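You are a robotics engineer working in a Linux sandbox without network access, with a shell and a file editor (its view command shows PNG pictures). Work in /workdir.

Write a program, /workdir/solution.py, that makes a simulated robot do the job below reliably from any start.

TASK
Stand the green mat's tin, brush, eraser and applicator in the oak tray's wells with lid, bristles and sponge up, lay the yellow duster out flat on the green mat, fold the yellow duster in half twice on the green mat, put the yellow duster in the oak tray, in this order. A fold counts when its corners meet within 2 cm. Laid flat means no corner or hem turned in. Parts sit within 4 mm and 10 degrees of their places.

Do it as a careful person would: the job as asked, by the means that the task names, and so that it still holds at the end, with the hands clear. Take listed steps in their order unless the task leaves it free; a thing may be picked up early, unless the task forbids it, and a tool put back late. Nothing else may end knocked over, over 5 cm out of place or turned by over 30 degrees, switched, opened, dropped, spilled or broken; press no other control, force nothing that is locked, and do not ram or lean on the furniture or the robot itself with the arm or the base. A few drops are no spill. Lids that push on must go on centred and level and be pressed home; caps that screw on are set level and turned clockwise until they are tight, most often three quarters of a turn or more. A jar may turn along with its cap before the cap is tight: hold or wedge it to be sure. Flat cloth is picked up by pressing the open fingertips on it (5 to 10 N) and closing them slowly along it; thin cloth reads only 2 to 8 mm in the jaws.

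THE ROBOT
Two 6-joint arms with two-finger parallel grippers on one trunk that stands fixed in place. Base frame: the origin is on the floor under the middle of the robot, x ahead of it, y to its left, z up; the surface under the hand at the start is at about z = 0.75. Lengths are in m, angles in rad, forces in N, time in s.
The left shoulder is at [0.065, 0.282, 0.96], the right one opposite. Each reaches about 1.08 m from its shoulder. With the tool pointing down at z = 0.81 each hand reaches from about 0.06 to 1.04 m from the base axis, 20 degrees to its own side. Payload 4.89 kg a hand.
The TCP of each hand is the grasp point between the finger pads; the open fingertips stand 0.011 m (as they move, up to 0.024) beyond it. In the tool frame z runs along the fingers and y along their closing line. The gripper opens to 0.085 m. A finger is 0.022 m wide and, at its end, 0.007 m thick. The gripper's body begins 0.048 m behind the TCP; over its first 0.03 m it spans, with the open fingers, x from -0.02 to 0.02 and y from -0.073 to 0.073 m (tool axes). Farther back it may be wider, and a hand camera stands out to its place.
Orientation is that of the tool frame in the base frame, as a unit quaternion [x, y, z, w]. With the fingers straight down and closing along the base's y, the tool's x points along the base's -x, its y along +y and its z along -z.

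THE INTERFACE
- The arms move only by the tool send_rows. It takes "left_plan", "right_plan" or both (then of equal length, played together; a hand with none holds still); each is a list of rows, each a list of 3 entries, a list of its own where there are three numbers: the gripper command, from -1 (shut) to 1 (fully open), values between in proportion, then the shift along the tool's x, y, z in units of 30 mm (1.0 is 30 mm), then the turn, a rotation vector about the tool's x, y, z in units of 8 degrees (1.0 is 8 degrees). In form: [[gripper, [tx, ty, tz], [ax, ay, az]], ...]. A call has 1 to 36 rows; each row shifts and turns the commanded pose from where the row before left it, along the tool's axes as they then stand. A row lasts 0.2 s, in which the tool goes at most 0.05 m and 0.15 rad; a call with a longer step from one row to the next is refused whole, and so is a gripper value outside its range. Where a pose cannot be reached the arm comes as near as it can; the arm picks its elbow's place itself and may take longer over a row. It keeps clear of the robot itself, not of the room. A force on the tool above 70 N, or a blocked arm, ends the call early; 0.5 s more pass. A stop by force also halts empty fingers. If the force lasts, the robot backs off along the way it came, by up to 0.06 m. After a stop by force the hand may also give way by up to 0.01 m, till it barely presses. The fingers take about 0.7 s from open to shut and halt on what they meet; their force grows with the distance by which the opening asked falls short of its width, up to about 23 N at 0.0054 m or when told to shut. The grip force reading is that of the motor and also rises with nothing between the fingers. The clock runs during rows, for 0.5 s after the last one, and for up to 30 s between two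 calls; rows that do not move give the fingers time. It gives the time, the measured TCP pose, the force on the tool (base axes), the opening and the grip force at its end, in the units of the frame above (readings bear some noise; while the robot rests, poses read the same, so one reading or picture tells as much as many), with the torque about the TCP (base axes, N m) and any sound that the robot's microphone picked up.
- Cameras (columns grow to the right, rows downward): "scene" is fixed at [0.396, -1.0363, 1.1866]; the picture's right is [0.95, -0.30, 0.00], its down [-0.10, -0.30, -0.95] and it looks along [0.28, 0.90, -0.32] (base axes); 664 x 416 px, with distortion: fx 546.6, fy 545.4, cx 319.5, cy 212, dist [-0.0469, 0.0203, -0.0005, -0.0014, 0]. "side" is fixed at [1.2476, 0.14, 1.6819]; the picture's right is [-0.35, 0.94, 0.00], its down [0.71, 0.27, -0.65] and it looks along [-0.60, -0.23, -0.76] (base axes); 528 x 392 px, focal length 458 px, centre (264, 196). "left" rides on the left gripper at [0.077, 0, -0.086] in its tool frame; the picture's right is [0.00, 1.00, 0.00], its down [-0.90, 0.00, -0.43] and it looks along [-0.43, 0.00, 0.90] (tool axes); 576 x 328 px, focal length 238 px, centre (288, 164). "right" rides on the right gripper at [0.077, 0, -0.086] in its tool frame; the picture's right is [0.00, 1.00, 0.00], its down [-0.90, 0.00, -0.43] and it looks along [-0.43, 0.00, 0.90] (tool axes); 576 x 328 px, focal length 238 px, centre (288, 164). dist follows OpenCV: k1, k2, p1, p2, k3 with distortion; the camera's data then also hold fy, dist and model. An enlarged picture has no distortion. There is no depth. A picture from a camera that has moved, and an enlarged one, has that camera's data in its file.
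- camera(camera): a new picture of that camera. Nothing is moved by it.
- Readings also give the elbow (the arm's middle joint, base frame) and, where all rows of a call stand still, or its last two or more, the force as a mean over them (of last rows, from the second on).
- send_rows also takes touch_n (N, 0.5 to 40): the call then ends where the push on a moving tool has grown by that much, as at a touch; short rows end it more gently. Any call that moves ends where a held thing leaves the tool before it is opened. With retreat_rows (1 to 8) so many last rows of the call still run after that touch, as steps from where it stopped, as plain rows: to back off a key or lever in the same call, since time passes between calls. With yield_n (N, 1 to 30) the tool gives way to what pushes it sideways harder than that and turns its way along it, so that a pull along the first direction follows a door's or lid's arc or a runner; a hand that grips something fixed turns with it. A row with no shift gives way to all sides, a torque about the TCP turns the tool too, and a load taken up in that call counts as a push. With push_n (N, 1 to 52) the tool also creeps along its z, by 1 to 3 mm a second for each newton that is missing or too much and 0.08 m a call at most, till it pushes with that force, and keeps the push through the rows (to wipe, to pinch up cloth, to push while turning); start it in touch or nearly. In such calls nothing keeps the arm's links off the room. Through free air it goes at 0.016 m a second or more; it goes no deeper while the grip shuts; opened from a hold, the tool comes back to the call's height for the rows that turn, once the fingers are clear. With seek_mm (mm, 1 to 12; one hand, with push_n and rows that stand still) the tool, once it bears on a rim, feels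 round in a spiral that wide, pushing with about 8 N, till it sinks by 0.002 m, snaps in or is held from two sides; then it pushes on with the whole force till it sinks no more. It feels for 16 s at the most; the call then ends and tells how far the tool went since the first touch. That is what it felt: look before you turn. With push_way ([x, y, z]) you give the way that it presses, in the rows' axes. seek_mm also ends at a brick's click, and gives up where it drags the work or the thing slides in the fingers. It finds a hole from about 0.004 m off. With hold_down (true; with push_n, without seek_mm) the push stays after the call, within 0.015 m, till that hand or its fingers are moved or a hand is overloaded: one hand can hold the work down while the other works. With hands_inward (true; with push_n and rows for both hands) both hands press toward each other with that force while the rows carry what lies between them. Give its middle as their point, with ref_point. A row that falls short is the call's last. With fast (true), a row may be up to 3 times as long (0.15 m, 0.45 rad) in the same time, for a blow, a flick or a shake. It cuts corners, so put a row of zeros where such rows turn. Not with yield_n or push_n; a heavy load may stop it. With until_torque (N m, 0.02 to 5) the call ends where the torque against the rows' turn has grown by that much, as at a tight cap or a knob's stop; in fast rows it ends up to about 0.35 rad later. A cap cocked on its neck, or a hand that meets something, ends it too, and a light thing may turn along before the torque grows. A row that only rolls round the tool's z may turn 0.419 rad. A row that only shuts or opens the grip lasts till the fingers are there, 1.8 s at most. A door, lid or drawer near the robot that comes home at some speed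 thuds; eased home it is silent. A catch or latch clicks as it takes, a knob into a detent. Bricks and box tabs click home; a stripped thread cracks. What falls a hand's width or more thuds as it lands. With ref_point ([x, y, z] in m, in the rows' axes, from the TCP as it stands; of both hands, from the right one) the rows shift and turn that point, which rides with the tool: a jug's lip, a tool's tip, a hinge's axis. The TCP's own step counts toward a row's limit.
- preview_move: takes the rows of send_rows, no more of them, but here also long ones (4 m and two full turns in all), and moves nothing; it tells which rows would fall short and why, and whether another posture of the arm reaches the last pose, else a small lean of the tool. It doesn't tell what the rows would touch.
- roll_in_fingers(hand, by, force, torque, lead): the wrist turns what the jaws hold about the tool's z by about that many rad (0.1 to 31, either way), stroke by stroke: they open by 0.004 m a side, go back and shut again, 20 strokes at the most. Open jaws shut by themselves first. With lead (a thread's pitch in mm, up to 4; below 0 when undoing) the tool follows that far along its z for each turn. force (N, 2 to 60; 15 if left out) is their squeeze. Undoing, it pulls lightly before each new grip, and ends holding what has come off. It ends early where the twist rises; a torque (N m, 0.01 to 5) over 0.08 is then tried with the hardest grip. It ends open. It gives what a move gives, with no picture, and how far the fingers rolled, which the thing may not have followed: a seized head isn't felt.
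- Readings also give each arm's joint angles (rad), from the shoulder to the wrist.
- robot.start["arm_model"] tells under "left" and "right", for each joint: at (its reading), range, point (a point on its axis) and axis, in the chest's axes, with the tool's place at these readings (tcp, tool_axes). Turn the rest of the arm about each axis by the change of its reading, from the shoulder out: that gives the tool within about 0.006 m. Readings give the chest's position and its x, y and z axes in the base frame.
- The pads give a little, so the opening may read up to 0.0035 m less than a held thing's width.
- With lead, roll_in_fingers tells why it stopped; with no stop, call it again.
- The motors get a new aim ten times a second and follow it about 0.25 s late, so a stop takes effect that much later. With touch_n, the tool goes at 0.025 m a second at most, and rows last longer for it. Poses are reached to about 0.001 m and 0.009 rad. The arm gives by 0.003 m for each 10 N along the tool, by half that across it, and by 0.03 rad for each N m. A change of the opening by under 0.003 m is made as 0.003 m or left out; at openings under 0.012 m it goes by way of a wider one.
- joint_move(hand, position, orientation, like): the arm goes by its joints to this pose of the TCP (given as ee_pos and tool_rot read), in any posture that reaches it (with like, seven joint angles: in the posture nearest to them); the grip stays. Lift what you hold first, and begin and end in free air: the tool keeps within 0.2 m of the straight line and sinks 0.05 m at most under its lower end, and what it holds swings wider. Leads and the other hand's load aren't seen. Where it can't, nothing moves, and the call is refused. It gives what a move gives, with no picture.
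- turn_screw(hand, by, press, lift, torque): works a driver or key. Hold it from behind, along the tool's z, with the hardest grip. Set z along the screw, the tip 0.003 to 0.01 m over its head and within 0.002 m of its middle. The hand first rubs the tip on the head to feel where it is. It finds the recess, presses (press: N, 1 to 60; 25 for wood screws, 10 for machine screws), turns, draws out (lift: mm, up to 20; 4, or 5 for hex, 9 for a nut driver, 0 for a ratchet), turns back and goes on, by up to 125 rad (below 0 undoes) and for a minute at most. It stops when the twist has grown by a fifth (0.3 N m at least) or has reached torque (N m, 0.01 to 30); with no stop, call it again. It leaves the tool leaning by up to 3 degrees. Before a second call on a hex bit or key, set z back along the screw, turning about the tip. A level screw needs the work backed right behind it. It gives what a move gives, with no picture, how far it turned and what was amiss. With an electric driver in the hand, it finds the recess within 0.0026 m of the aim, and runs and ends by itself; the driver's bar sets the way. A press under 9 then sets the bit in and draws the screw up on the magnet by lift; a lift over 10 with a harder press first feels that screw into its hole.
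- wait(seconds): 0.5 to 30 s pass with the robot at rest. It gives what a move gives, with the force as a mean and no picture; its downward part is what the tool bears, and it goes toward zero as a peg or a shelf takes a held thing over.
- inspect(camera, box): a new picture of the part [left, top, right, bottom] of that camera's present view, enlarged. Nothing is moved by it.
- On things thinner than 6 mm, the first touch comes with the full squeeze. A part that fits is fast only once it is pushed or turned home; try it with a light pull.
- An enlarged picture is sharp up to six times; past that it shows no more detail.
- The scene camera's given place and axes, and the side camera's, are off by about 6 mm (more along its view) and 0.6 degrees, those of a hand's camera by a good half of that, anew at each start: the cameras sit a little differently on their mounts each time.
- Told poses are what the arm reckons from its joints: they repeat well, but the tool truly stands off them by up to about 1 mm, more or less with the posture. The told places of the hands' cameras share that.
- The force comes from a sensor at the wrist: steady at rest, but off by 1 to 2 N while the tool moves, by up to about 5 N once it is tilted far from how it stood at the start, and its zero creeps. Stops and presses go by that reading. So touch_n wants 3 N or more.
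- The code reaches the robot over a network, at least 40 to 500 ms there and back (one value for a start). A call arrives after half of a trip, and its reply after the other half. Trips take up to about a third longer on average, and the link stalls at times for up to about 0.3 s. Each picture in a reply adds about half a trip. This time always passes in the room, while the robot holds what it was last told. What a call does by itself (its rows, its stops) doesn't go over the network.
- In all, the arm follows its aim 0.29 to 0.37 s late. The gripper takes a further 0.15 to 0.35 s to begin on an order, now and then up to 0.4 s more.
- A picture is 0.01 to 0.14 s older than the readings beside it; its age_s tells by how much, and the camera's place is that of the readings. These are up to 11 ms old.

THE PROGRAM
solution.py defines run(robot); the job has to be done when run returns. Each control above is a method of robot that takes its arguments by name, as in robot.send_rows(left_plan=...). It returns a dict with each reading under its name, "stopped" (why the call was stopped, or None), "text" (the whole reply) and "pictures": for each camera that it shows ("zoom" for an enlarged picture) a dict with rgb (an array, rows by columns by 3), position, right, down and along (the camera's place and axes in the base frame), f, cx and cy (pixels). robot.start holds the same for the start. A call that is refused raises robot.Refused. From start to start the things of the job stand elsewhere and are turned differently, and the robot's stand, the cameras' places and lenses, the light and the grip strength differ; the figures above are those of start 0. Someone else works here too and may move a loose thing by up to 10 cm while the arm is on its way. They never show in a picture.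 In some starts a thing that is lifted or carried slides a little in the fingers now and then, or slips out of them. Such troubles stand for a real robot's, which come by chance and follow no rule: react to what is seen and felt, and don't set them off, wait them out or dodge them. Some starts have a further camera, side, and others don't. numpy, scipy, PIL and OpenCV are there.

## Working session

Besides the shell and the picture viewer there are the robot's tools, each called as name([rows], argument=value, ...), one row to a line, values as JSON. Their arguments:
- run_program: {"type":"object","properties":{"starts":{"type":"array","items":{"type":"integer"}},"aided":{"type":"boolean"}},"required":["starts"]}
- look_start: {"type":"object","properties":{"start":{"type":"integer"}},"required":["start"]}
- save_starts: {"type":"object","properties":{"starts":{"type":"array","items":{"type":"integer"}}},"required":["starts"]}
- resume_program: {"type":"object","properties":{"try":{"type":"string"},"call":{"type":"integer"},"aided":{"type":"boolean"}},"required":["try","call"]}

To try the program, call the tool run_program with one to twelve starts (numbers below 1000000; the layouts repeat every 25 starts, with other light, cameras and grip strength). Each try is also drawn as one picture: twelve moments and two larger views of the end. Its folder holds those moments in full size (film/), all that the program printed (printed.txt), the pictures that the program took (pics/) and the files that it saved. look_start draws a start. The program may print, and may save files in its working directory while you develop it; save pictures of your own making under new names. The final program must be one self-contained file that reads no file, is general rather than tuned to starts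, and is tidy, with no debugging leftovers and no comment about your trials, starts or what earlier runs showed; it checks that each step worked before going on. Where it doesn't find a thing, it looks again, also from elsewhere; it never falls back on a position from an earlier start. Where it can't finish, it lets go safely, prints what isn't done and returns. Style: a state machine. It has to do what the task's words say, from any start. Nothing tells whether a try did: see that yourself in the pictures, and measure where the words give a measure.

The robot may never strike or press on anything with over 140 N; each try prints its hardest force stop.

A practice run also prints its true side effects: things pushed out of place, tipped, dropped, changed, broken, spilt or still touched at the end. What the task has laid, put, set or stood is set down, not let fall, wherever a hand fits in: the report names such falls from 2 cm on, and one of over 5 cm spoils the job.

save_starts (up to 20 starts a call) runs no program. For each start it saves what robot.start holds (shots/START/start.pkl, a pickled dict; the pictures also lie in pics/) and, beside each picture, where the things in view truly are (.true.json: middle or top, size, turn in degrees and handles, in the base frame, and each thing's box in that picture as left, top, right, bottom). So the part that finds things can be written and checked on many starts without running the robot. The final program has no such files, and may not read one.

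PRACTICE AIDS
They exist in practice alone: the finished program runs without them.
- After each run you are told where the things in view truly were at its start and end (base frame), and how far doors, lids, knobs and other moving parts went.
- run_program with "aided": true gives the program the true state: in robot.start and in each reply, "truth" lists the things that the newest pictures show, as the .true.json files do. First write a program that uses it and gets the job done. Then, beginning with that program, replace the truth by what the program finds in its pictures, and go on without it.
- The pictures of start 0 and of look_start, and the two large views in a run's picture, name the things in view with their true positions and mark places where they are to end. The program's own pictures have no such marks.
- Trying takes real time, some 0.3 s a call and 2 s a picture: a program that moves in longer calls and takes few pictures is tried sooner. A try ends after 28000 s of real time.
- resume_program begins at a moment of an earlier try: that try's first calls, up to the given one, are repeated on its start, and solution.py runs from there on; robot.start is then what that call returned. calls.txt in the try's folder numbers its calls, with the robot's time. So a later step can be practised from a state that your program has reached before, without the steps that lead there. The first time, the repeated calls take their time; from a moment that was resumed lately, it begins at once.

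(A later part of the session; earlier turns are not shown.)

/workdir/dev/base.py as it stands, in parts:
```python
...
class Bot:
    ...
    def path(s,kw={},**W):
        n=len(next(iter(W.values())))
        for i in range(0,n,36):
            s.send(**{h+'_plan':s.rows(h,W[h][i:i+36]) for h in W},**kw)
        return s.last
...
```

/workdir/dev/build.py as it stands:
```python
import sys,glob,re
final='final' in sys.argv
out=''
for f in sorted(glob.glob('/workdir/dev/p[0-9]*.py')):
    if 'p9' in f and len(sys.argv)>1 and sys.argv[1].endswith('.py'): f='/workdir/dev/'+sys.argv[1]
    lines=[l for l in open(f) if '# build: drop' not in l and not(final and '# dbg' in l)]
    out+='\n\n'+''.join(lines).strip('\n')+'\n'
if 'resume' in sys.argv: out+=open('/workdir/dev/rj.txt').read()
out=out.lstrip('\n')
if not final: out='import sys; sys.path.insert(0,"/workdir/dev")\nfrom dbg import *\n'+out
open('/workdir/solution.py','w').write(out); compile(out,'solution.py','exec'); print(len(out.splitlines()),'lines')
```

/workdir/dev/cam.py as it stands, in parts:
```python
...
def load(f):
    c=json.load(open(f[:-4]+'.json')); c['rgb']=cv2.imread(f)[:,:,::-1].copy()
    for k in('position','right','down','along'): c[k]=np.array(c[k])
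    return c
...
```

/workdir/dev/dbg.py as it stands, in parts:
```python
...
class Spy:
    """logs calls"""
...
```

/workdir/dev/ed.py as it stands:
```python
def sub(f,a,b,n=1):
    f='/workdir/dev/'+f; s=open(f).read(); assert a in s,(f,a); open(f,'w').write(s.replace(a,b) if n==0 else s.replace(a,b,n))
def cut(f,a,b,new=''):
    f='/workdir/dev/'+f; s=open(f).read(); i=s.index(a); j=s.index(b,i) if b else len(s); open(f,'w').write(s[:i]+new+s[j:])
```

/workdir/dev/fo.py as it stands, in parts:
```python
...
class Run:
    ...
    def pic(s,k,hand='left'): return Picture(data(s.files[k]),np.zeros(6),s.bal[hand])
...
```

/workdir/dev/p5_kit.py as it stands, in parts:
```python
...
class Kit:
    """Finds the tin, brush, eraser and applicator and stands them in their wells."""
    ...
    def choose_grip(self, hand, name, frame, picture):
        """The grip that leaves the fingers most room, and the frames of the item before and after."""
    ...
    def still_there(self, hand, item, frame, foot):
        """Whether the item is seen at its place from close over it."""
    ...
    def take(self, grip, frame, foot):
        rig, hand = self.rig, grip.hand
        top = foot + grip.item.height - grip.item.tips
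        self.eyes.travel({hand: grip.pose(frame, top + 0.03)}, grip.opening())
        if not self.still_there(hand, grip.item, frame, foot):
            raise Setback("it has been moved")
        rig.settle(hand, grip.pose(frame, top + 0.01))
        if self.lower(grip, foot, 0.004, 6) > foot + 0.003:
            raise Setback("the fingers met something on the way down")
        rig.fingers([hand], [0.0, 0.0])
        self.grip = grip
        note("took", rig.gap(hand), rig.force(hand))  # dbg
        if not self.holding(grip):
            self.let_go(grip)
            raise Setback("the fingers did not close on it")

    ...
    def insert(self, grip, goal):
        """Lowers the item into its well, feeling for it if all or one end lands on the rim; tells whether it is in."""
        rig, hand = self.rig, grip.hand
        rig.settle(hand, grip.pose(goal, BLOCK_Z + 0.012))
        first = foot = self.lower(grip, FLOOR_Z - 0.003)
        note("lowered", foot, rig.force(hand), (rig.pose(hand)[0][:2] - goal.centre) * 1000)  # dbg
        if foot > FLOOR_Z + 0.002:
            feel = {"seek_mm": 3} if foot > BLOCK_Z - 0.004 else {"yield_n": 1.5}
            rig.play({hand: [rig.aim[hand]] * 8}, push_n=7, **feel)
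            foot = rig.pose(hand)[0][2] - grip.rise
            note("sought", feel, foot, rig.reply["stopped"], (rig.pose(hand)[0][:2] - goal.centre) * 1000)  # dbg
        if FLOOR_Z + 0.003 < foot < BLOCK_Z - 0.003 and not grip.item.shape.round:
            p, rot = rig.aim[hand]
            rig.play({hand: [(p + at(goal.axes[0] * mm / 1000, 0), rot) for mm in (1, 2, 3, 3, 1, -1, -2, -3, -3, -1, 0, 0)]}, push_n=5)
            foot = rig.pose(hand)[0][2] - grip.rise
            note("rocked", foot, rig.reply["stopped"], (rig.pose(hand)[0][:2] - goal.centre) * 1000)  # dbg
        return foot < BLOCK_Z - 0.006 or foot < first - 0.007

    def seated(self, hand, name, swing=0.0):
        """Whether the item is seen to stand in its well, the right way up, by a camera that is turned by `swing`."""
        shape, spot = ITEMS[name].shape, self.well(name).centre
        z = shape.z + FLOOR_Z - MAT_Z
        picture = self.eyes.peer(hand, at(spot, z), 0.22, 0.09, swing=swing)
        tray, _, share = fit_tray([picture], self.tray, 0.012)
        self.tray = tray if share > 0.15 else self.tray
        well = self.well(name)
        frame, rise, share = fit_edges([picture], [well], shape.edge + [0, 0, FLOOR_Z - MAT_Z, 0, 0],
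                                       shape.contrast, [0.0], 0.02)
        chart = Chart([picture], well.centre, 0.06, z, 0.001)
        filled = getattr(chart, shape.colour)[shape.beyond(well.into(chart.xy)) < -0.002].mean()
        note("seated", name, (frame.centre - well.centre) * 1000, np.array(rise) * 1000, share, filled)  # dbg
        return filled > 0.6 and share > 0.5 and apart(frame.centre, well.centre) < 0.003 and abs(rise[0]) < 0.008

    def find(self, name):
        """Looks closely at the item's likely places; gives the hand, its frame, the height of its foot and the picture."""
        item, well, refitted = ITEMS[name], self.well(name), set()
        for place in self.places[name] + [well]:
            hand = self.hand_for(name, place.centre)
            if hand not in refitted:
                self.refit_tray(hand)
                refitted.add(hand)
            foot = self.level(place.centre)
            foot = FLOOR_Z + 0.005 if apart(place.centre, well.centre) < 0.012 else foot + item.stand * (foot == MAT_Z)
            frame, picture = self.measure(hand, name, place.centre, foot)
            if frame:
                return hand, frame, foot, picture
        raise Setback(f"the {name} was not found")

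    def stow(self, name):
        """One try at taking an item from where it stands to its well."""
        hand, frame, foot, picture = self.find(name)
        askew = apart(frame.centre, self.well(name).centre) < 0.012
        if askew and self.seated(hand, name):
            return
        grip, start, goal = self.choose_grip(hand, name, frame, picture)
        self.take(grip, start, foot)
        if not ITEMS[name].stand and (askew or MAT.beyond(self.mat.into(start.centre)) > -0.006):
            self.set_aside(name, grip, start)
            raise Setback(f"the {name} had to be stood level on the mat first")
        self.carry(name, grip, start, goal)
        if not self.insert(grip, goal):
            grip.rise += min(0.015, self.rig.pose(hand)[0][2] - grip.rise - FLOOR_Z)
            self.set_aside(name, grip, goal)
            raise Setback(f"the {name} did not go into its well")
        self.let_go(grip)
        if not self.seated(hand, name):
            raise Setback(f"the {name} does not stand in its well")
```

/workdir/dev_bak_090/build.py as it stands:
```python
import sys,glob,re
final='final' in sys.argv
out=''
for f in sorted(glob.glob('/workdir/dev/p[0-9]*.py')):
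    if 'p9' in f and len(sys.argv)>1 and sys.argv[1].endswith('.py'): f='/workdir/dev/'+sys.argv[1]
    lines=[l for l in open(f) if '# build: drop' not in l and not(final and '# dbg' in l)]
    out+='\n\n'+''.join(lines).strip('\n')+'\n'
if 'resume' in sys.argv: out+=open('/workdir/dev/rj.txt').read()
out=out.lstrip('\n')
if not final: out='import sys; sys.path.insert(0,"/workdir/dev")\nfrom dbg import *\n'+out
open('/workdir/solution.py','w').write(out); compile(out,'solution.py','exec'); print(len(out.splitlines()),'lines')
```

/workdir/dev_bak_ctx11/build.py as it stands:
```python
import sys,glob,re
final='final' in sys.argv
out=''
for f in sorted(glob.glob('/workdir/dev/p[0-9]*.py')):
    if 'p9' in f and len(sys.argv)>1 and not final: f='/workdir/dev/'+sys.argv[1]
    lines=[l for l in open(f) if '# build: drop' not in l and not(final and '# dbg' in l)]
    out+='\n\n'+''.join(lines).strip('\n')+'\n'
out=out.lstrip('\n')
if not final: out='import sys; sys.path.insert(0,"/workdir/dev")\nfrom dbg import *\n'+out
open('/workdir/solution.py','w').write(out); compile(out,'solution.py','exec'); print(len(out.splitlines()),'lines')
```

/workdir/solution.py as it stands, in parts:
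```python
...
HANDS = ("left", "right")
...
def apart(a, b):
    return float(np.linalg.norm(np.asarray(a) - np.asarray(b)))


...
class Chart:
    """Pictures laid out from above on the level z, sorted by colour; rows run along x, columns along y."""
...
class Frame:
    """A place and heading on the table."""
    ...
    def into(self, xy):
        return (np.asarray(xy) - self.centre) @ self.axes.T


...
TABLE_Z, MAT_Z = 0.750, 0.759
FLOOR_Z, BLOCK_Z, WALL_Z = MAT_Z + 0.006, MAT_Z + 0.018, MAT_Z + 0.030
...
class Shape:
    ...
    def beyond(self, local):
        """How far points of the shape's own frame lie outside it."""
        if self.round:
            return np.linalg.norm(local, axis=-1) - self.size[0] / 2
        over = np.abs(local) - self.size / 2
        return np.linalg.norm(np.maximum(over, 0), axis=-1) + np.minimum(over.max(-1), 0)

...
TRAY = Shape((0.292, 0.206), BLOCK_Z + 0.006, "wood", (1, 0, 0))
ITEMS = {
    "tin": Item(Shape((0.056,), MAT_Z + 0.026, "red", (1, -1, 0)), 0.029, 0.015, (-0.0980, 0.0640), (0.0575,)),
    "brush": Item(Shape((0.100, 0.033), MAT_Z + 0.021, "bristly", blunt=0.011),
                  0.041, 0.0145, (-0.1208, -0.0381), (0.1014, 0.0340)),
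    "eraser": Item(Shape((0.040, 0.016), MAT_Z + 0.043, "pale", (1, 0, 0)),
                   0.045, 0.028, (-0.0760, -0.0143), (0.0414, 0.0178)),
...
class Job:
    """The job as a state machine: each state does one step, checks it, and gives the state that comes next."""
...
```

View /tmp/m.png

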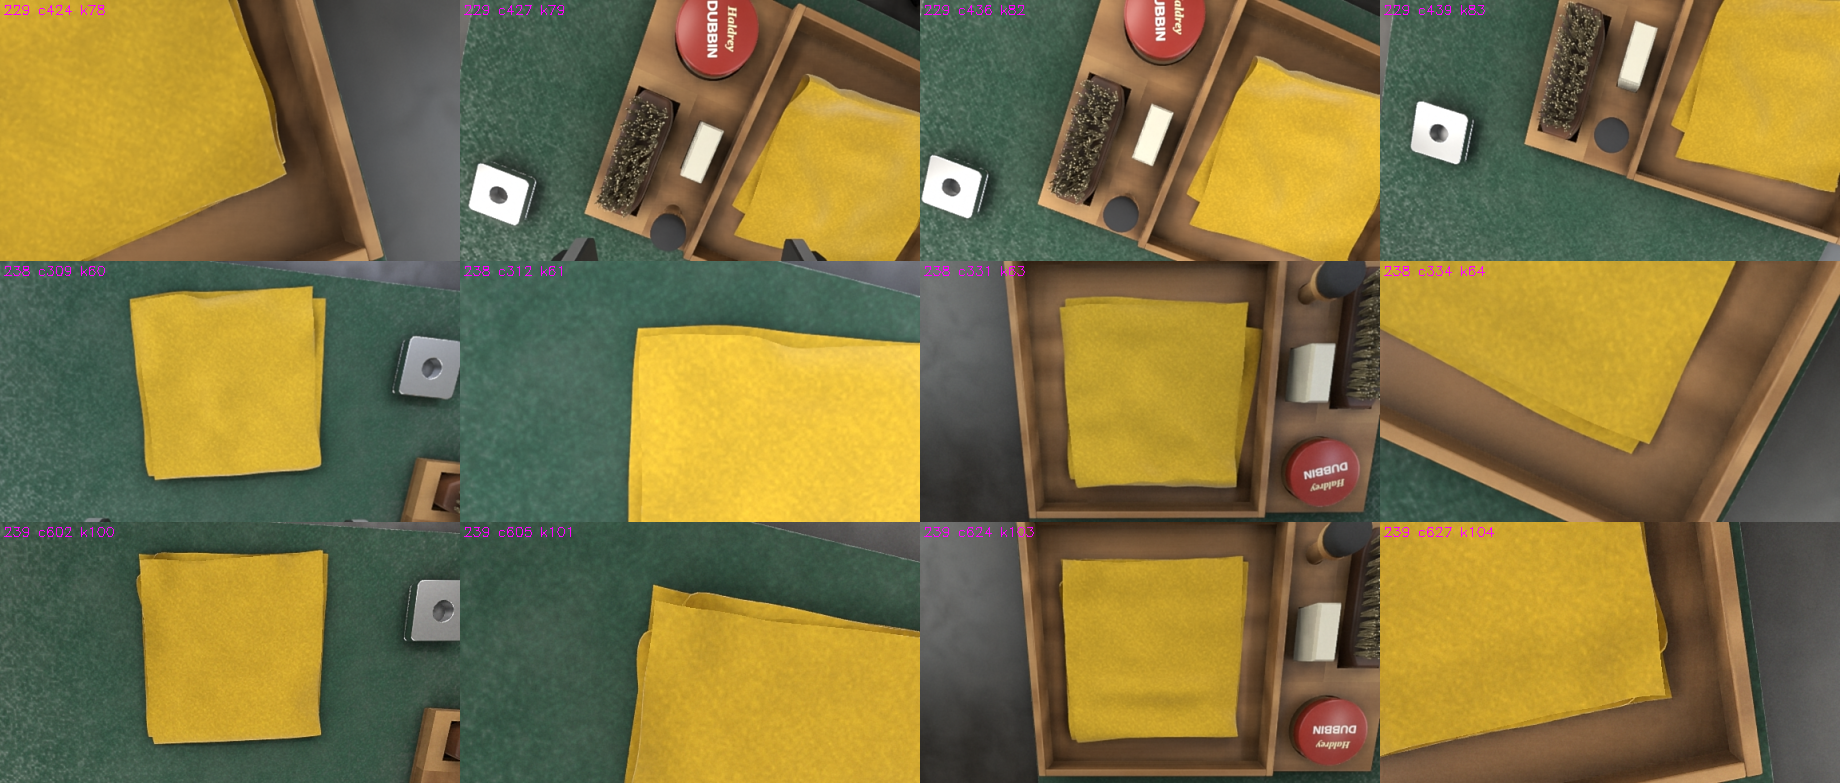

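```bash
cd /workdir/dev; cat > /tmp/ed100.py <<'E'
from ed import *
f='p5_kit.py'
sub(f,'''        if not self.still_there(hand, grip.item, frame, foot):
''','''        if TRAY.beyond(self.tray.into(frame.centre)) > 0 and not self.still_there(hand, grip.item, frame, foot):
''')
sub(f,'''        return foot < BLOCK_Z - 0.006 or foot < first - 0.007
''','''        if grip.item.shape.size[0] > 0.08:      # a long item that is half way down has one end on the rim
            return foot < FLOOR_Z + 0.003
        return foot < BLOCK_Z - 0.006 or foot < first - 0.007

    def filled(self, picture, name):
        """The share of the item's well that shows the item's colour."""
        shape, well = ITEMS[name].shape, self.well(name)
        chart = Chart([picture], well.centre, 0.06, shape.z + FLOOR_Z - MAT_Z, 0.001)
        return getattr(chart, shape.colour)[shape.beyond(well.into(chart.xy)) < -0.002].mean()
''')
sub(f,'''        chart = Chart([picture], well.centre, 0.06, z, 0.001)
        filled = getattr(chart, shape.colour)[shape.beyond(well.into(chart.xy)) < -0.002].mean()
''','')
sub(f,'''share, filled)  # dbg''','''share, self.filled(picture, name))  # dbg''')
sub(f,'''        return filled > 0.6 and share > 0.5 and apart(frame.centre, well.centre) < 0.003 and abs(rise[0]) < 0.008
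''','''        return (self.filled(picture, name) > 0.6 and share > 0.5
                and apart(frame.centre, well.centre) < 0.003 and abs(rise[0]) < 0.008)
''')
sub(f,'''        """Looks closely at the item's likely places; gives the hand, its frame, the height of its foot and the picture."""
''','''        """Looks closely at the item's likely places; gives the hand, its frame, the height of its foot and the picture.

        The frame is None where the item covers its well, but its outline cannot be told from the rim's.
        """
''')
sub(f,'''            if frame:
                return hand, frame, foot, picture
''','''            if frame or place is well and self.filled(picture, name) > 0.9:
                return hand, frame, foot, picture
''')
sub(f,'''        askew = apart(frame.centre, self.well(name).centre) < 0.012
        if askew and self.seated(hand, name):
            return
        grip, start, goal = self.choose_grip(hand, name, frame, picture)
''','''        askew = not frame or apart(frame.centre, self.well(name).centre) < 0.012
        if frame and askew and self.seated(hand, name):
            return
        grip, start, goal = self.choose_grip(hand, name, frame or self.well(name), picture)
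''')
E
PYTHONPATH=.:$PYTHONPATH python3 /tmp/ed100.py; grep -n "class Frame" -A22 p*.py | grep -E "__len__|__bool__"; cat > /tmp/k6.py <<'E'
import sys; sys.path.insert(0,'/workdir/dev')
from fo import *
r=Run('092_start228'); kit=Kit(None,None,None,Frame(np.array([.908,.075]),math.radians(-1)))
print('askew',[round(float(kit.filled(r.pic(k),'brush')),2) for k in (47,50,53,54,58)])
kit.tray=r.tray; print('empty',{n:[round(float(kit.filled(r.pic(k),n)),2) for k in (13,18)] for n in ITEMS})
E
./py /tmp/k6.py; sed -i 's/^CAP=960/CAP=480/' dbg.py; python3 build.py; cat >> ../solution.py <<'E'


def run(robot):
    import json
    robot = Spy(robot)
    def data(f):
        c = json.load(open(f[:-4] + '.json')); c['rgb'] = cv2.imread(f)[:, :, ::-1].copy(); return c
    robot.start = dict(robot.start, pictures={h: data(f'/workdir/runs/092_start228/pics/000_{h}.png') for h in HANDS})
    job = Job(robot)
    job.rules[job.prepare] = (0, None)
    job.run()
E
sed -n '138,146p' ../runs/092_start228/calls.txt
```

```text
askew [1.0, 1.0, 1.0, 1.0, 1.0]
empty {'tin': [0.0, 0.77], 'brush': [0.22, 0.22], 'eraser': [0.0, 0.0], 'applicator': [0.0, 0.0]}
1972 lines
138 252.3 s inspect
139 253.7 s send_rows
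140 255.6 s send_rows
141 255.7 s inspect
142 257.1 s send_rows
143 259.5 s send_rows
144 259.6 s inspect
145 261.0 s send_rows
146 263.1 s send_rows
```

resume_program(try="092_start228", call=144, aided=true)

```text
start 228: the program ran to its end; ended at 478 s after 136 calls; force stops 0; side effects: none; picture: runs/093_start228/film.png
truly, at the start (base frame, m): red dubbin tin middle [0.692, 0.165, 0.773], turned -90.0 degrees; goat-hair buffing brush middle [0.69, 0.087, 0.779], turned -4.0 degrees; sponge-tipped applicator middle [0.692, -0.042, 0.794], turned -90.0 degrees; suede eraser middle [0.709, 0.012, 0.781], turned -175.0 degrees; yellow duster middle [0.755, 0.303, 0.766], its own corners [[0.657, 0.342, 0.751], [0.661, 0.261, 0.758], [0.848, 0.306, 0.751], [0.777, 0.405, 0.751]], 29% lying open; green mat top [0.85, -0.26, 0.759], turned 180.0 degrees; oak tray top [0.958, 0.075, 0.765], turned 180.0 degrees; steel applicator holder middle [0.692, -0.042, 0.766], turned -90.0 degrees; green mat middle [0.85, -0.14, 0.754], turned -90.0 degrees
truly, at the end (base frame, m): red dubbin tin middle [0.811, 0.14, 0.779], turned -67.0 degrees; goat-hair buffing brush middle [0.787, 0.038, 0.785], turned -91.0 degrees; sponge-tipped applicator middle [0.831, 0.002, 0.796], turned -50.0 degrees; suede eraser middle [0.832, 0.061, 0.787], turned 90.0 degrees; yellow duster middle [0.755, 0.303, 0.766], its own corners [[0.657, 0.342, 0.751], [0.661, 0.261, 0.758], [0.848, 0.306, 0.751], [0.777, 0.405, 0.751]], 29% lying open; green mat top [0.85, -0.26, 0.759], turned 180.0 degrees; oak tray top [0.954, 0.074, 0.765], turned 179.0 degrees
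truly, parts that move: brown carton back bottom flap turns from 90 (shut) to 0 (open) degrees: 0 at the start, 0 to 0 on the way, 0 at the end; brown carton right bottom flap turns from 90 (shut) to 0 (open) degrees: -0 at the start, -0 to -0 on the way, -0 at the end; brown carton front bottom flap turns from 90 (shut) to 0 (open) degrees: 0 at the start, 0 to 0 on the way, 0 at the end; brown carton left bottom flap turns from 90 (shut) to 0 (open) degrees: 0 at the start, 0 to 0 on the way, 0 at the end
stow: the brush had to be stood level on the mat first
stow: it slipped out of the fingers
Not done: the duster laid flat
Not done: the duster folded twice
Not done: the duster in the tray
```

```bash
cd /workdir/dev; sed -i 's/^CAP=480/CAP=560/' dbg.py; python3 build.py; cat >> ../solution.py <<'E'


def run(robot):
    job = Job(Spy(robot))
    job.rules[job.prepare] = (0, None)
    job.run()
E
```

```text
1972 lines
```

run_program(starts=[228,8,108,117,119,148,220,219,107,102,232,103], aided=true)

```text
start 228: the program ran to its end; ended at 229 s after 136 calls; force stops 0; side effects: none; picture: runs/094_start228/film.png
truly, at the start (base frame, m): red dubbin tin middle [0.692, 0.165, 0.773], turned -90.0 degrees; goat-hair buffing brush middle [0.69, 0.087, 0.779], turned -4.0 degrees; sponge-tipped applicator middle [0.692, -0.042, 0.794], turned -90.0 degrees; suede eraser middle [0.709, 0.012, 0.781], turned -175.0 degrees; yellow duster middle [0.755, 0.303, 0.766], its own corners [[0.657, 0.342, 0.751], [0.661, 0.261, 0.758], [0.848, 0.306, 0.751], [0.777, 0.405, 0.751]], 29% lying open; green mat top [0.85, -0.26, 0.759], turned 180.0 degrees; oak tray top [0.958, 0.075, 0.765], turned 180.0 degrees; steel applicator holder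 middle [0.692, -0.042, 0.766], turned -90.0 degrees; green mat middle [0.85, -0.14, 0.754], turned -90.0 degrees
truly, at the end (base frame, m): red dubbin tin middle [0.814, 0.139, 0.779], turned -64.0 degrees; goat-hair buffing brush middle [0.791, 0.038, 0.785], turned -90.0 degrees; sponge-tipped applicator middle [0.836, 0.002, 0.796], turned -50.0 degrees; suede eraser middle [0.837, 0.062, 0.787], turned 90.0 degrees; yellow duster middle [0.755, 0.303, 0.766], its own corners [[0.657, 0.342, 0.751], [0.661, 0.261, 0.758], [0.848, 0.306, 0.751], [0.777, 0.405, 0.751]], 29% lying open; green mat top [0.85, -0.26, 0.759], turned 180.0 degrees; oak tray top [0.958, 0.075, 0.765], turned 180.0 degrees
truly, parts that move: brown carton back bottom flap turns from 90 (shut) to 0 (open) degrees: 0 at the start, 0 to 0 on the way, 0 at the end; brown carton right bottom flap turns from 90 (shut) to 0 (open) degrees: -0 at the start, -0 to -0 on the way, -0 at the end; brown carton front bottom flap turns from 90 (shut) to 0 (open) degrees: 0 at the start, 0 to 0 on the way, 0 at the end; brown carton left bottom flap turns from 90 (shut) to 0 (open) degrees: 0 at the start, 0 to 0 on the way, 0 at the end
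Not done: the duster laid flat
Not done: the duster folded twice
Not done: the duster in the tray

start 8: the program ran to its end; ended at 333 s after 185 calls; force stops 0; side effects: none; picture: runs/094_start8/film.png
truly, at the start (base frame, m): red dubbin tin middle [0.559, 0.079, 0.773], turned -118.0 degrees; goat-hair buffing brush middle [0.572, -0.036, 0.779], turned -144.0 degrees; sponge-tipped applicator middle [0.592, -0.142, 0.794], turned -90.0 degrees; suede eraser middle [0.537, -0.202, 0.781], turned -55.0 degrees; yellow duster middle [0.632, 0.245, 0.766], its own corners [[0.56, 0.294, 0.751], [0.531, 0.218, 0.76], [0.722, 0.226, 0.751], [0.71, 0.33, 0.751]], 30% lying open; green mat top [0.75, -0.36, 0.759], turned 180.0 degrees; oak tray top [0.858, -0.025, 0.765], turned 180.0 degrees; steel applicator holder middle [0.592, -0.142, 0.766], turned -90.0 degrees; green mat middle [0.75, -0.24, 0.754], turned -90.0 degrees; black polish lid middle [0.86, 0.16, 0.764], turned -80.0 degrees; oak valet tray middle [0.812, -0.025, 0.774], turned -90.0 degrees; canvas white lid middle [0.85, 0.26, 0.764], turned -105.0 degrees; black polish tin middle [0.86, 0.16, 0.758], turned -80.0 degrees; canvas white tin middle [0.85, 0.26, 0.758], turned -105.0 degrees
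truly, at the end (base frame, m): red dubbin tin middle [0.709, 0.04, 0.779], turned -82.0 degrees; goat-hair buffing brush middle [0.685, -0.062, 0.785], turned 90.0 degrees; sponge-tipped applicator middle [0.728, -0.097, 0.796], turned -51.0 degrees; suede eraser middle [0.728, -0.039, 0.787], turned -90.0 degrees; yellow duster middle [0.632, 0.245, 0.766], its own corners [[0.56, 0.294, 0.751], [0.531, 0.218, 0.76], [0.722, 0.226, 0.751], [0.71, 0.33, 0.751]], 30% lying open; green mat top [0.75, -0.36, 0.759], turned 180.0 degrees; oak tray top [0.851, -0.025, 0.765], turned 180.0 degrees
stow: the brush did not go into its well
stow: the brush was not found
Not done: the duster laid flat
Not done: the duster folded twice
Not done: the duster in the tray

start 108: the program ran to its end; ended at 312 s after 175 calls; force stops 0; side effects: none; picture: runs/094_start108/film.png
truly, at the start (base frame, m): red dubbin tin middle [0.559, 0.079, 0.773], turned -118.0 degrees; goat-hair buffing brush middle [0.572, -0.036, 0.779], turned -144.0 degrees; sponge-tipped applicator middle [0.592, -0.142, 0.794], turned -90.0 degrees; suede eraser middle [0.537, -0.202, 0.781], turned -55.0 degrees; yellow duster middle [0.632, 0.245, 0.766], its own corners [[0.56, 0.294, 0.751], [0.531, 0.218, 0.76], [0.722, 0.226, 0.751], [0.71, 0.33, 0.751]], 30% lying open; green mat top [0.75, -0.36, 0.759], turned 180.0 degrees; oak tray top [0.858, -0.025, 0.765], turned 180.0 degrees; steel applicator holder middle [0.592, -0.142, 0.766], turned -90.0 degrees; green mat middle [0.75, -0.24, 0.754], turned -90.0 degrees; oak valet tray middle [0.812, -0.025, 0.774], turned -90.0 degrees
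truly, at the end (base frame, m): red dubbin tin middle [0.715, 0.039, 0.779], turned -78.0 degrees; goat-hair buffing brush middle [0.69, -0.064, 0.785], turned 90.0 degrees; sponge-tipped applicator middle [0.736, -0.098, 0.796], turned -49.0 degrees; suede eraser middle [0.736, -0.04, 0.787], turned -90.0 degrees; yellow duster middle [0.632, 0.245, 0.766], its own corners [[0.56, 0.294, 0.751], [0.531, 0.218, 0.76], [0.722, 0.226, 0.751], [0.71, 0.33, 0.751]], 30% lying open; green mat top [0.75, -0.36, 0.759], turned 180.0 degrees; oak tray top [0.858, -0.025, 0.765], turned 180.0 degrees
stow: the eraser had to be stood level on the mat first
Not done: the duster laid flat
Not done: the duster folded twice
Not done: the duster in the tray

start 117: the program ran to its end; ended at 223 s after 139 calls; force stops 0; side effects: none; picture: runs/094_start117/film.png
truly, at the start (base frame, m): red dubbin tin middle [0.674, 0.238, 0.773], turned 155.0 degrees; goat-hair buffing brush middle [0.66, 0.089, 0.779], turned -147.0 degrees; sponge-tipped applicator middle [0.692, 0.008, 0.794], turned -90.0 degrees; suede eraser middle [0.641, -0.065, 0.781], turned 170.0 degrees; yellow duster middle [0.755, 0.397, 0.766], its own corners [[0.671, 0.43, 0.751], [0.65, 0.361, 0.759], [0.86, 0.364, 0.751], [0.814, 0.496, 0.758]], 33% lying open; green mat top [0.85, -0.21, 0.759], turned 180.0 degrees; oak tray top [0.958, 0.125, 0.765], turned 180.0 degrees; steel applicator holder middle [0.692, 0.008, 0.766], turned -90.0 degrees; black polish lid middle [0.96, 0.31, 0.764], turned -80.0 degrees; canvas white lid middle [0.95, 0.41, 0.764], turned -105.0 degrees; green mat middle [0.85, -0.09, 0.754], turned -90.0 degrees; black polish tin middle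 [0.96, 0.31, 0.758], turned -80.0 degrees; canvas white tin middle [0.95, 0.41, 0.758], turned -105.0 degrees; oak valet tray middle [0.912, 0.125, 0.774], turned -90.0 degrees; black polish dauber middle [0.962, 0.53, 0.764], turned 10.0 degrees
truly, at the end (base frame, m): red dubbin tin middle [0.815, 0.189, 0.779], turned 179.0 degrees; goat-hair buffing brush middle [0.791, 0.087, 0.785], turned -90.0 degrees; sponge-tipped applicator middle [0.835, 0.051, 0.796], turned -50.0 degrees; suede eraser middle [0.837, 0.112, 0.787], turned 90.0 degrees; yellow duster middle [0.755, 0.397, 0.766], its own corners [[0.671, 0.43, 0.751], [0.65, 0.361, 0.759], [0.86, 0.364, 0.751], [0.814, 0.496, 0.758]], 33% lying open; green mat top [0.85, -0.21, 0.759], turned 180.0 degrees; oak tray top [0.958, 0.125, 0.765], turned 180.0 degrees
Not done: the duster laid flat
Not done: the duster folded twice
Not done: the duster in the tray

start 119: the program ran to its end; ended at 311 s after 158 calls; force stops 0; side effects: none; picture: runs/094_start119/film.png
truly, at the start (base frame, m): red dubbin tin middle [0.683, 0.107, 0.773], turned -95.0 degrees; goat-hair buffing brush middle [0.681, 0.037, 0.779], turned 11.0 degrees; sponge-tipped applicator middle [0.692, -0.042, 0.794], turned -90.0 degrees; suede eraser middle [0.621, 0.142, 0.772], turned 91.0 degrees; yellow duster middle [0.752, 0.378, 0.764], its own corners [[0.653, 0.383, 0.751], [0.654, 0.315, 0.758], [0.837, 0.398, 0.751], [0.808, 0.509, 0.751]], 37% lying open; green mat top [0.85, -0.26, 0.759], turned 180.0 degrees; oak tray top [0.958, 0.075, 0.765], turned 180.0 degrees; steel applicator holder middle [0.692, -0.042, 0.766], turned -90.0 degrees; canvas white lid middle [0.95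, 0.36, 0.764], turned -105.0 degrees; black polish dauber middle [0.962, 0.48, 0.764], turned 10.0 degrees; canvas white tin middle [0.95, 0.36, 0.758], turned -105.0 degrees; white-bristled dauber middle [0.963, 0.54, 0.764], turned 5.0 degrees; green mat middle [0.85, -0.14, 0.754], turned -90.0 degrees; black polish lid middle [0.96, 0.26, 0.764], turned -80.0 degrees; black polish tin middle [0.96, 0.26, 0.758], turned -80.0 degrees
truly, at the end (base frame, m): red dubbin tin middle [0.814, 0.139, 0.779], turned -62.0 degrees; goat-hair buffing brush middle [0.79, 0.036, 0.785], turned -90.0 degrees; sponge-tipped applicator middle [0.836, 0.002, 0.796], turned -50.0 degrees; suede eraser middle [0.835, 0.061, 0.787], turned 90.0 degrees; yellow duster middle [0.752, 0.378, 0.764], its own corners [[0.653, 0.383, 0.751], [0.654, 0.315, 0.758], [0.837, 0.398, 0.751], [0.808, 0.509, 0.751]], 37% lying open; green mat top [0.85, -0.26, 0.759], turned 180.0 degrees; oak tray top [0.958, 0.075, 0.765], turned 180.0 degrees
stow: the eraser had to be stood level on the mat first
Not done: the duster laid flat
Not done: the duster folded twice
Not done: the duster in the tray

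start 148: the program ran to its end; ended at 277 s after 172 calls; force stops 0; side effects: none; picture: runs/094_start148/film.png
truly, at the start (base frame, m): red dubbin tin middle [0.592, 0.015, 0.773], turned -90.0 degrees; goat-hair buffing brush middle [0.598, -0.08, 0.779], turned -70.0 degrees; sponge-tipped applicator middle [0.592, -0.192, 0.794], turned -90.0 degrees; suede eraser middle [0.531, -0.118, 0.781], turned -61.0 degrees; yellow duster middle [0.622, 0.151, 0.767], its own corners [[0.537, 0.183, 0.751], [0.531, 0.104, 0.759], [0.717, 0.153, 0.751], [0.619, 0.238, 0.751]], 26% lying open; green mat top [0.75, -0.41, 0.759], turned 180.0 degrees; oak tray top [0.858, -0.075, 0.765], turned 180.0 degrees; green mat middle [0.75, -0.29, 0.754], turned -90.0 degrees; steel applicator holder middle [0.592, -0.192, 0.766], turned -90.0 degrees; oak valet tray middle [0.812, -0.075, 0.774], turned -90.0 degrees; canvas white lid middle [0.85, 0.21, 0.764], turned -105.0 degrees; canvas white tin middle [0.85, 0.21, 0.758], turned -105.0 degrees; black polish lid middle [0.86, 0.11, 0.764], turned -80.0 degrees; black polish tin middle [0.86, 0.11, 0.758], turned -80.0 degrees
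truly, at the end (base frame, m): red dubbin tin middle [0.713, -0.011, 0.779], turned -46.0 degrees; goat-hair buffing brush middle [0.691, -0.113, 0.785], turned -90.0 degrees; sponge-tipped applicator middle [0.736, -0.149, 0.796], turned -50.0 degrees; suede eraser middle [0.737, -0.089, 0.787], turned -90.0 degrees; yellow duster middle [0.622, 0.151, 0.767], its own corners [[0.537, 0.183, 0.751], [0.531, 0.104, 0.759], [0.717, 0.153, 0.751], [0.619, 0.238, 0.751]], 26% lying open; green mat top [0.75, -0.41, 0.759], turned 180.0 degrees; oak tray top [0.858, -0.075, 0.765], turned 180.0 degrees; steel applicator holder middle [0.592, -0.192, 0.766], turned -90.0 degrees
truly, parts that move: brown carton back bottom flap turns from 90 (shut) to 0 (open) degrees: 0 at the start, 0 to 0 on the way, 0 at the end; brown carton right bottom flap turns from 90 (shut) to 0 (open) degrees: -0 at the start, -0 to -0 on the way, -0 at the end; brown carton front bottom flap turns from 90 (shut) to 0 (open) degrees: 0 at the start, 0 to 0 on the way, 0 at the end; brown carton left bottom flap turns from 90 (shut) to 0 (open) degrees: 0 at the start, 0 to 0 on the way, 0 at the end
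stow: the eraser had to be stood level on the mat first
Not done: the duster laid flat
Not done: the duster folded twice
Not done: the duster in the tray

start 220: the program ran to its end; ended at 303 s after 176 calls; force stops 0; side effects: none; picture: runs/094_start220/film.png
truly, at the start (base frame, m): red dubbin tin middle [0.654, 0.109, 0.773], turned -142.0 degrees; goat-hair buffing brush middle [0.611, -0.043, 0.779], turned -93.0 degrees; sponge-tipped applicator middle [0.642, -0.142, 0.794], turned -90.0 degrees; suede eraser middle [0.589, -0.167, 0.781], turned -71.0 degrees; yellow duster middle [0.697, 0.272, 0.767], its own corners [[0.594, 0.292, 0.767], [0.609, 0.218, 0.76], [0.791, 0.275, 0.751], [0.755, 0.376, 0.759]], 28% lying open; green mat top [0.8, -0.36, 0.759], turned 180.0 degrees; oak tray top [0.908, -0.025, 0.765], turned 180.0 degrees; steel applicator holder middle [0.642, -0.142, 0.766], turned -90.0 degrees; green mat middle [0.8, -0.24, 0.754], turned -90.0 degrees
truly, at the end (base frame, m): red dubbin tin middle [0.764, 0.037, 0.779], turned -126.0 degrees; goat-hair buffing brush middle [0.742, -0.065, 0.785], turned -89.0 degrees; sponge-tipped applicator middle [0.787, -0.098, 0.796], turned -109.0 degrees; suede eraser middle [0.788, -0.041, 0.787], turned -90.0 degrees; yellow duster middle [0.697, 0.272, 0.767], its own corners [[0.594, 0.292, 0.767], [0.609, 0.218, 0.76], [0.791, 0.275, 0.751], [0.755, 0.376, 0.759]], 28% lying open; green mat top [0.8, -0.36, 0.759], turned 180.0 degrees; oak tray top [0.909, -0.026, 0.765], turned -180.0 degrees
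stow: the tin had to be stood level on the mat first
Not done: the duster laid flat
Not done: the duster folded twice
Not done: the duster in the tray

start 219: the program ran to its end; ended at 274 s after 155 calls; force stops 0; side effects: none; picture: runs/094_start219/film.png
truly, at the start (base frame, m): red dubbin tin middle [0.683, 0.107, 0.773], turned -95.0 degrees; goat-hair buffing brush middle [0.681, 0.037, 0.779], turned 11.0 degrees; sponge-tipped applicator middle [0.692, -0.042, 0.794], turned -90.0 degrees; suede eraser middle [0.621, 0.142, 0.772], turned 91.0 degrees; yellow duster middle [0.752, 0.378, 0.764], its own corners [[0.653, 0.383, 0.751], [0.654, 0.315, 0.758], [0.837, 0.398, 0.751], [0.808, 0.509, 0.751]], 37% lying open; green mat top [0.85, -0.26, 0.759], turned 180.0 degrees; oak tray top [0.958, 0.075, 0.765], turned 180.0 degrees; steel applicator holder middle [0.692, -0.042, 0.766], turned -90.0 degrees; canvas white lid middle [0.95, 0.36, 0.764], turned -105.0 degrees; green mat middle [0.85, -0.14, 0.754], turned -90.0 degrees; canvas white tin middle [0.95, 0.36, 0.758], turned -105.0 degrees; black polish dauber middle [0.962, 0.48, 0.764], turned 10.0 degrees
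truly, at the end (base frame, m): red dubbin tin middle [0.814, 0.138, 0.779], turned -75.0 degrees; goat-hair buffing brush middle [0.791, 0.036, 0.785], turned -90.0 degrees; sponge-tipped applicator middle [0.836, 0.001, 0.796], turned -50.0 degrees; suede eraser middle [0.836, 0.061, 0.787], turned 90.0 degrees; yellow duster middle [0.752, 0.378, 0.764], its own corners [[0.653, 0.383, 0.751], [0.654, 0.315, 0.758], [0.837, 0.398, 0.751], [0.808, 0.509, 0.751]], 37% lying open; green mat top [0.85, -0.26, 0.759], turned 180.0 degrees; oak tray top [0.958, 0.075, 0.765], turned 180.0 degrees
stow: the eraser had to be stood level on the mat first
Not done: the duster laid flat
Not done: the duster folded twice
Not done: the duster in the tray

start 107: the program ran to its end; ended at 242 s after 158 calls; force stops 0; side effects: none; picture: runs/094_start107/film.png
truly, at the start (base frame, m): red dubbin tin middle [0.556, 0.215, 0.773], turned 130.0 degrees; goat-hair buffing brush middle [0.59, 0.137, 0.779], turned -4.0 degrees; sponge-tipped applicator middle [0.592, 0.008, 0.794], turned -90.0 degrees; suede eraser middle [0.533, 0.027, 0.781], turned -106.0 degrees; yellow duster middle [0.648, 0.433, 0.767], its own corners [[0.562, 0.451, 0.751], [0.57, 0.38, 0.765], [0.734, 0.445, 0.751], [0.641, 0.527, 0.751]], 26% lying open; green mat top [0.75, -0.21, 0.759], turned 180.0 degrees; oak tray top [0.858, 0.125, 0.765], turned 180.0 degrees; steel applicator holder middle [0.592, 0.008, 0.766], turned -90.0 degrees; green mat middle [0.75, -0.09, 0.754], turned -90.0 degrees; oak valet tray middle [0.812, 0.125, 0.774], turned -90.0 degrees; black polish lid middle [0.86, 0.31, 0.764], turned -80.0 degrees; canvas white lid middle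 [0.85, 0.41, 0.764], turned -105.0 degrees; black polish tin middle [0.86, 0.31, 0.758], turned -80.0 degrees; canvas white tin middle [0.85, 0.41, 0.758], turned -105.0 degrees
truly, at the end (base frame, m): red dubbin tin middle [0.714, 0.189, 0.779], turned 152.0 degrees; goat-hair buffing brush middle [0.69, 0.087, 0.785], turned -90.0 degrees; sponge-tipped applicator middle [0.736, 0.052, 0.796], turned -50.0 degrees; suede eraser middle [0.736, 0.111, 0.787], turned -90.0 degrees; yellow duster middle [0.648, 0.433, 0.767], its own corners [[0.562, 0.451, 0.751], [0.57, 0.38, 0.765], [0.734, 0.445, 0.751], [0.641, 0.527, 0.751]], 26% lying open; green mat top [0.75, -0.21, 0.759], turned 180.0 degrees; oak tray top [0.858, 0.125, 0.765], turned 180.0 degrees; beige rag middle [0.692, -0.569, 0.767], its own corners [[0.703, -0.575, 0.753], [0.775, -0.616, 0.753], [0.624, -0.672, 0.757], [0.62, -0.529, 0.753]], 38% lying open
stow: the eraser had to be stood level on the mat first
Not done: the duster laid flat
Not done: the duster folded twice
Not done: the duster in the tray

start 102: the program ran to its end; ended at 528 s after 320 calls; force stops 0; side effects: none; picture: runs/094_start102/film.png
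truly, at the start (base frame, m): red dubbin tin middle [0.689, 0.256, 0.773], turned -132.0 degrees; goat-hair buffing brush middle [0.689, 0.166, 0.779], turned 159.0 degrees; sponge-tipped applicator middle [0.692, 0.008, 0.794], turned -90.0 degrees; suede eraser middle [0.631, 0.068, 0.781], turned -128.0 degrees; yellow duster middle [0.746, 0.414, 0.765], its own corners [[0.633, 0.411, 0.751], [0.663, 0.341, 0.76], [0.825, 0.438, 0.751], [0.782, 0.528, 0.753]], 31% lying open; green mat top [0.85, -0.21, 0.759], turned 180.0 degrees; oak tray top [0.958, 0.125, 0.765], turned 180.0 degrees; steel applicator holder middle [0.692, 0.008, 0.766], turned -90.0 degrees
truly, at the end (base frame, m): red dubbin tin middle [0.813, 0.191, 0.779], turned -84.0 degrees; goat-hair buffing brush middle [0.792, 0.087, 0.785], turned 90.0 degrees; sponge-tipped applicator middle [0.692, 0.008, 0.794], turned -90.0 degrees; suede eraser middle [0.657, 0.084, 0.767], turned -128.0 degrees; yellow duster middle [0.746, 0.414, 0.765], its own corners [[0.633, 0.411, 0.751], [0.663, 0.341, 0.76], [0.825, 0.438, 0.751], [0.782, 0.528, 0.753]], 31% lying open; green mat top [0.85, -0.21, 0.759], turned 180.0 degrees; oak tray top [0.958, 0.125, 0.765], turned 180.0 degrees
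truly, parts that move: brown carton back bottom flap turns from 90 (shut) to 0 (open) degrees: 0 at the start, 0 to 0 on the way, 0 at the end; brown carton right bottom flap turns from 90 (shut) to 0 (open) degrees: -0 at the start, -0 to -0 on the way, -0 at the end; brown carton front bottom flap turns from 90 (shut) to 0 (open) degrees: 0 at the start, 0 to 0 on the way, 0 at the end; brown carton left bottom flap turns from 90 (shut) to 0 (open) degrees: 0 at the start, 0 to 0 on the way, 0 at the end
stow: the tin had to be stood level on the mat first
stow: it slipped out of the fingers
stow: it has been moved
stow: the eraser had to be stood level on the mat first
stow: it slipped out of the fingers
stow: the eraser was not found
stow: it has been moved
stow: it has been moved
stow: the eraser was not found
stow: the eraser was not found
stow: it has been moved
stow: it has been moved
Not done: the kit in its wells
Not done: the duster laid flat
Not done: the duster folded twice
Not done: the duster in the tray

start 232: the program ran to its end; ended at 334 s after 197 calls; force stops 0; side effects: none; picture: runs/094_start232/film.png
truly, at the start (base frame, m): red dubbin tin middle [0.556, 0.215, 0.773], turned 130.0 degrees; goat-hair buffing brush middle [0.59, 0.137, 0.779], turned -4.0 degrees; sponge-tipped applicator middle [0.592, 0.008, 0.794], turned -90.0 degrees; suede eraser middle [0.533, 0.027, 0.781], turned -106.0 degrees; yellow duster middle [0.648, 0.433, 0.767], its own corners [[0.562, 0.451, 0.751], [0.57, 0.38, 0.765], [0.734, 0.445, 0.751], [0.641, 0.527, 0.751]], 26% lying open; green mat top [0.75, -0.21, 0.759], turned 180.0 degrees; oak tray top [0.858, 0.125, 0.765], turned 180.0 degrees; steel applicator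 holder middle [0.592, 0.008, 0.766], turned -90.0 degrees; green mat middle [0.75, -0.09, 0.754], turned -90.0 degrees; canvas white lid middle [0.85, 0.41, 0.764], turned -105.0 degrees; black polish lid middle [0.86, 0.31, 0.764], turned -80.0 degrees; canvas white tin middle [0.85, 0.41, 0.758], turned -105.0 degrees; black polish tin middle [0.86, 0.31, 0.758], turned -80.0 degrees; black polish dauber middle [0.862, 0.53, 0.764], turned 10.0 degrees; oak valet tray middle [0.812, 0.125, 0.774], turned -90.0 degrees
truly, at the end (base frame, m): red dubbin tin middle [0.715, 0.19, 0.779], turned -173.0 degrees; goat-hair buffing brush middle [0.691, 0.087, 0.785], turned -90.0 degrees; sponge-tipped applicator middle [0.737, 0.053, 0.796], turned -50.0 degrees; suede eraser middle [0.736, 0.112, 0.787], turned -90.0 degrees; yellow duster middle [0.648, 0.433, 0.767], its own corners [[0.562, 0.451, 0.751], [0.57, 0.38, 0.765], [0.734, 0.445, 0.751], [0.641, 0.527, 0.751]], 26% lying open; green mat top [0.75, -0.21, 0.759], turned 180.0 degrees; oak tray top [0.858, 0.125, 0.765], turned 180.0 degrees; beige rag middle [0.692, -0.569, 0.767], its own corners [[0.703, -0.575, 0.753], [0.775, -0.616, 0.753], [0.624, -0.672, 0.757], [0.62, -0.529, 0.753]], 38% lying open
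stow: it has been moved
stow: the brush did not go into its well
stow: the eraser had to be stood level on the mat first
Not done: the duster laid flat
Not done: the duster folded twice
Not done: the duster in the tray

start 103: the program ran to its end; ended at 259 s after 147 calls; force stops 0; side effects: none; picture: runs/094_start103/film.png
truly, at the start (base frame, m): red dubbin tin middle [0.692, 0.165, 0.773], turned -90.0 degrees; goat-hair buffing brush middle [0.69, 0.087, 0.779], turned -4.0 degrees; sponge-tipped applicator middle [0.692, -0.042, 0.794], turned -90.0 degrees; suede eraser middle [0.709, 0.012, 0.781], turned -175.0 degrees; yellow duster middle [0.755, 0.303, 0.766], its own corners [[0.657, 0.342, 0.751], [0.661, 0.261, 0.758], [0.848, 0.306, 0.751], [0.777, 0.405, 0.751]], 29% lying open; green mat top [0.85, -0.26, 0.759], turned 180.0 degrees; oak tray top [0.958, 0.075, 0.765], turned 180.0 degrees; steel applicator holder middle [0.692, -0.042, 0.766], turned -90.0 degrees; black polish dauber middle [0.962, 0.48, 0.764], turned 10.0 degrees; canvas white lid middle [0.95, 0.36, 0.764], turned -105.0 degrees; canvas white tin middle [0.95, 0.36, 0.758], turned -105.0 degrees; green mat middle [0.85, -0.14, 0.754], turned -90.0 degrees; white-bristled dauber middle [0.963, 0.54, 0.764], turned 5.0 degrees
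truly, at the end (base frame, m): red dubbin tin middle [0.814, 0.138, 0.779], turned -108.0 degrees; goat-hair buffing brush middle [0.792, 0.037, 0.785], turned -90.0 degrees; sponge-tipped applicator middle [0.835, 0.002, 0.796], turned -50.0 degrees; suede eraser middle [0.835, 0.06, 0.787], turned 90.0 degrees; yellow duster middle [0.755, 0.303, 0.766], its own corners [[0.657, 0.342, 0.751], [0.661, 0.261, 0.758], [0.848, 0.306, 0.751], [0.777, 0.405, 0.751]], 29% lying open; green mat top [0.85, -0.26, 0.759], turned 180.0 degrees; oak tray top [0.958, 0.075, 0.765], turned 180.0 degrees
stow: it has been moved
Not done: the duster laid flat
Not done: the duster folded twice
Not done: the duster in the tray
```

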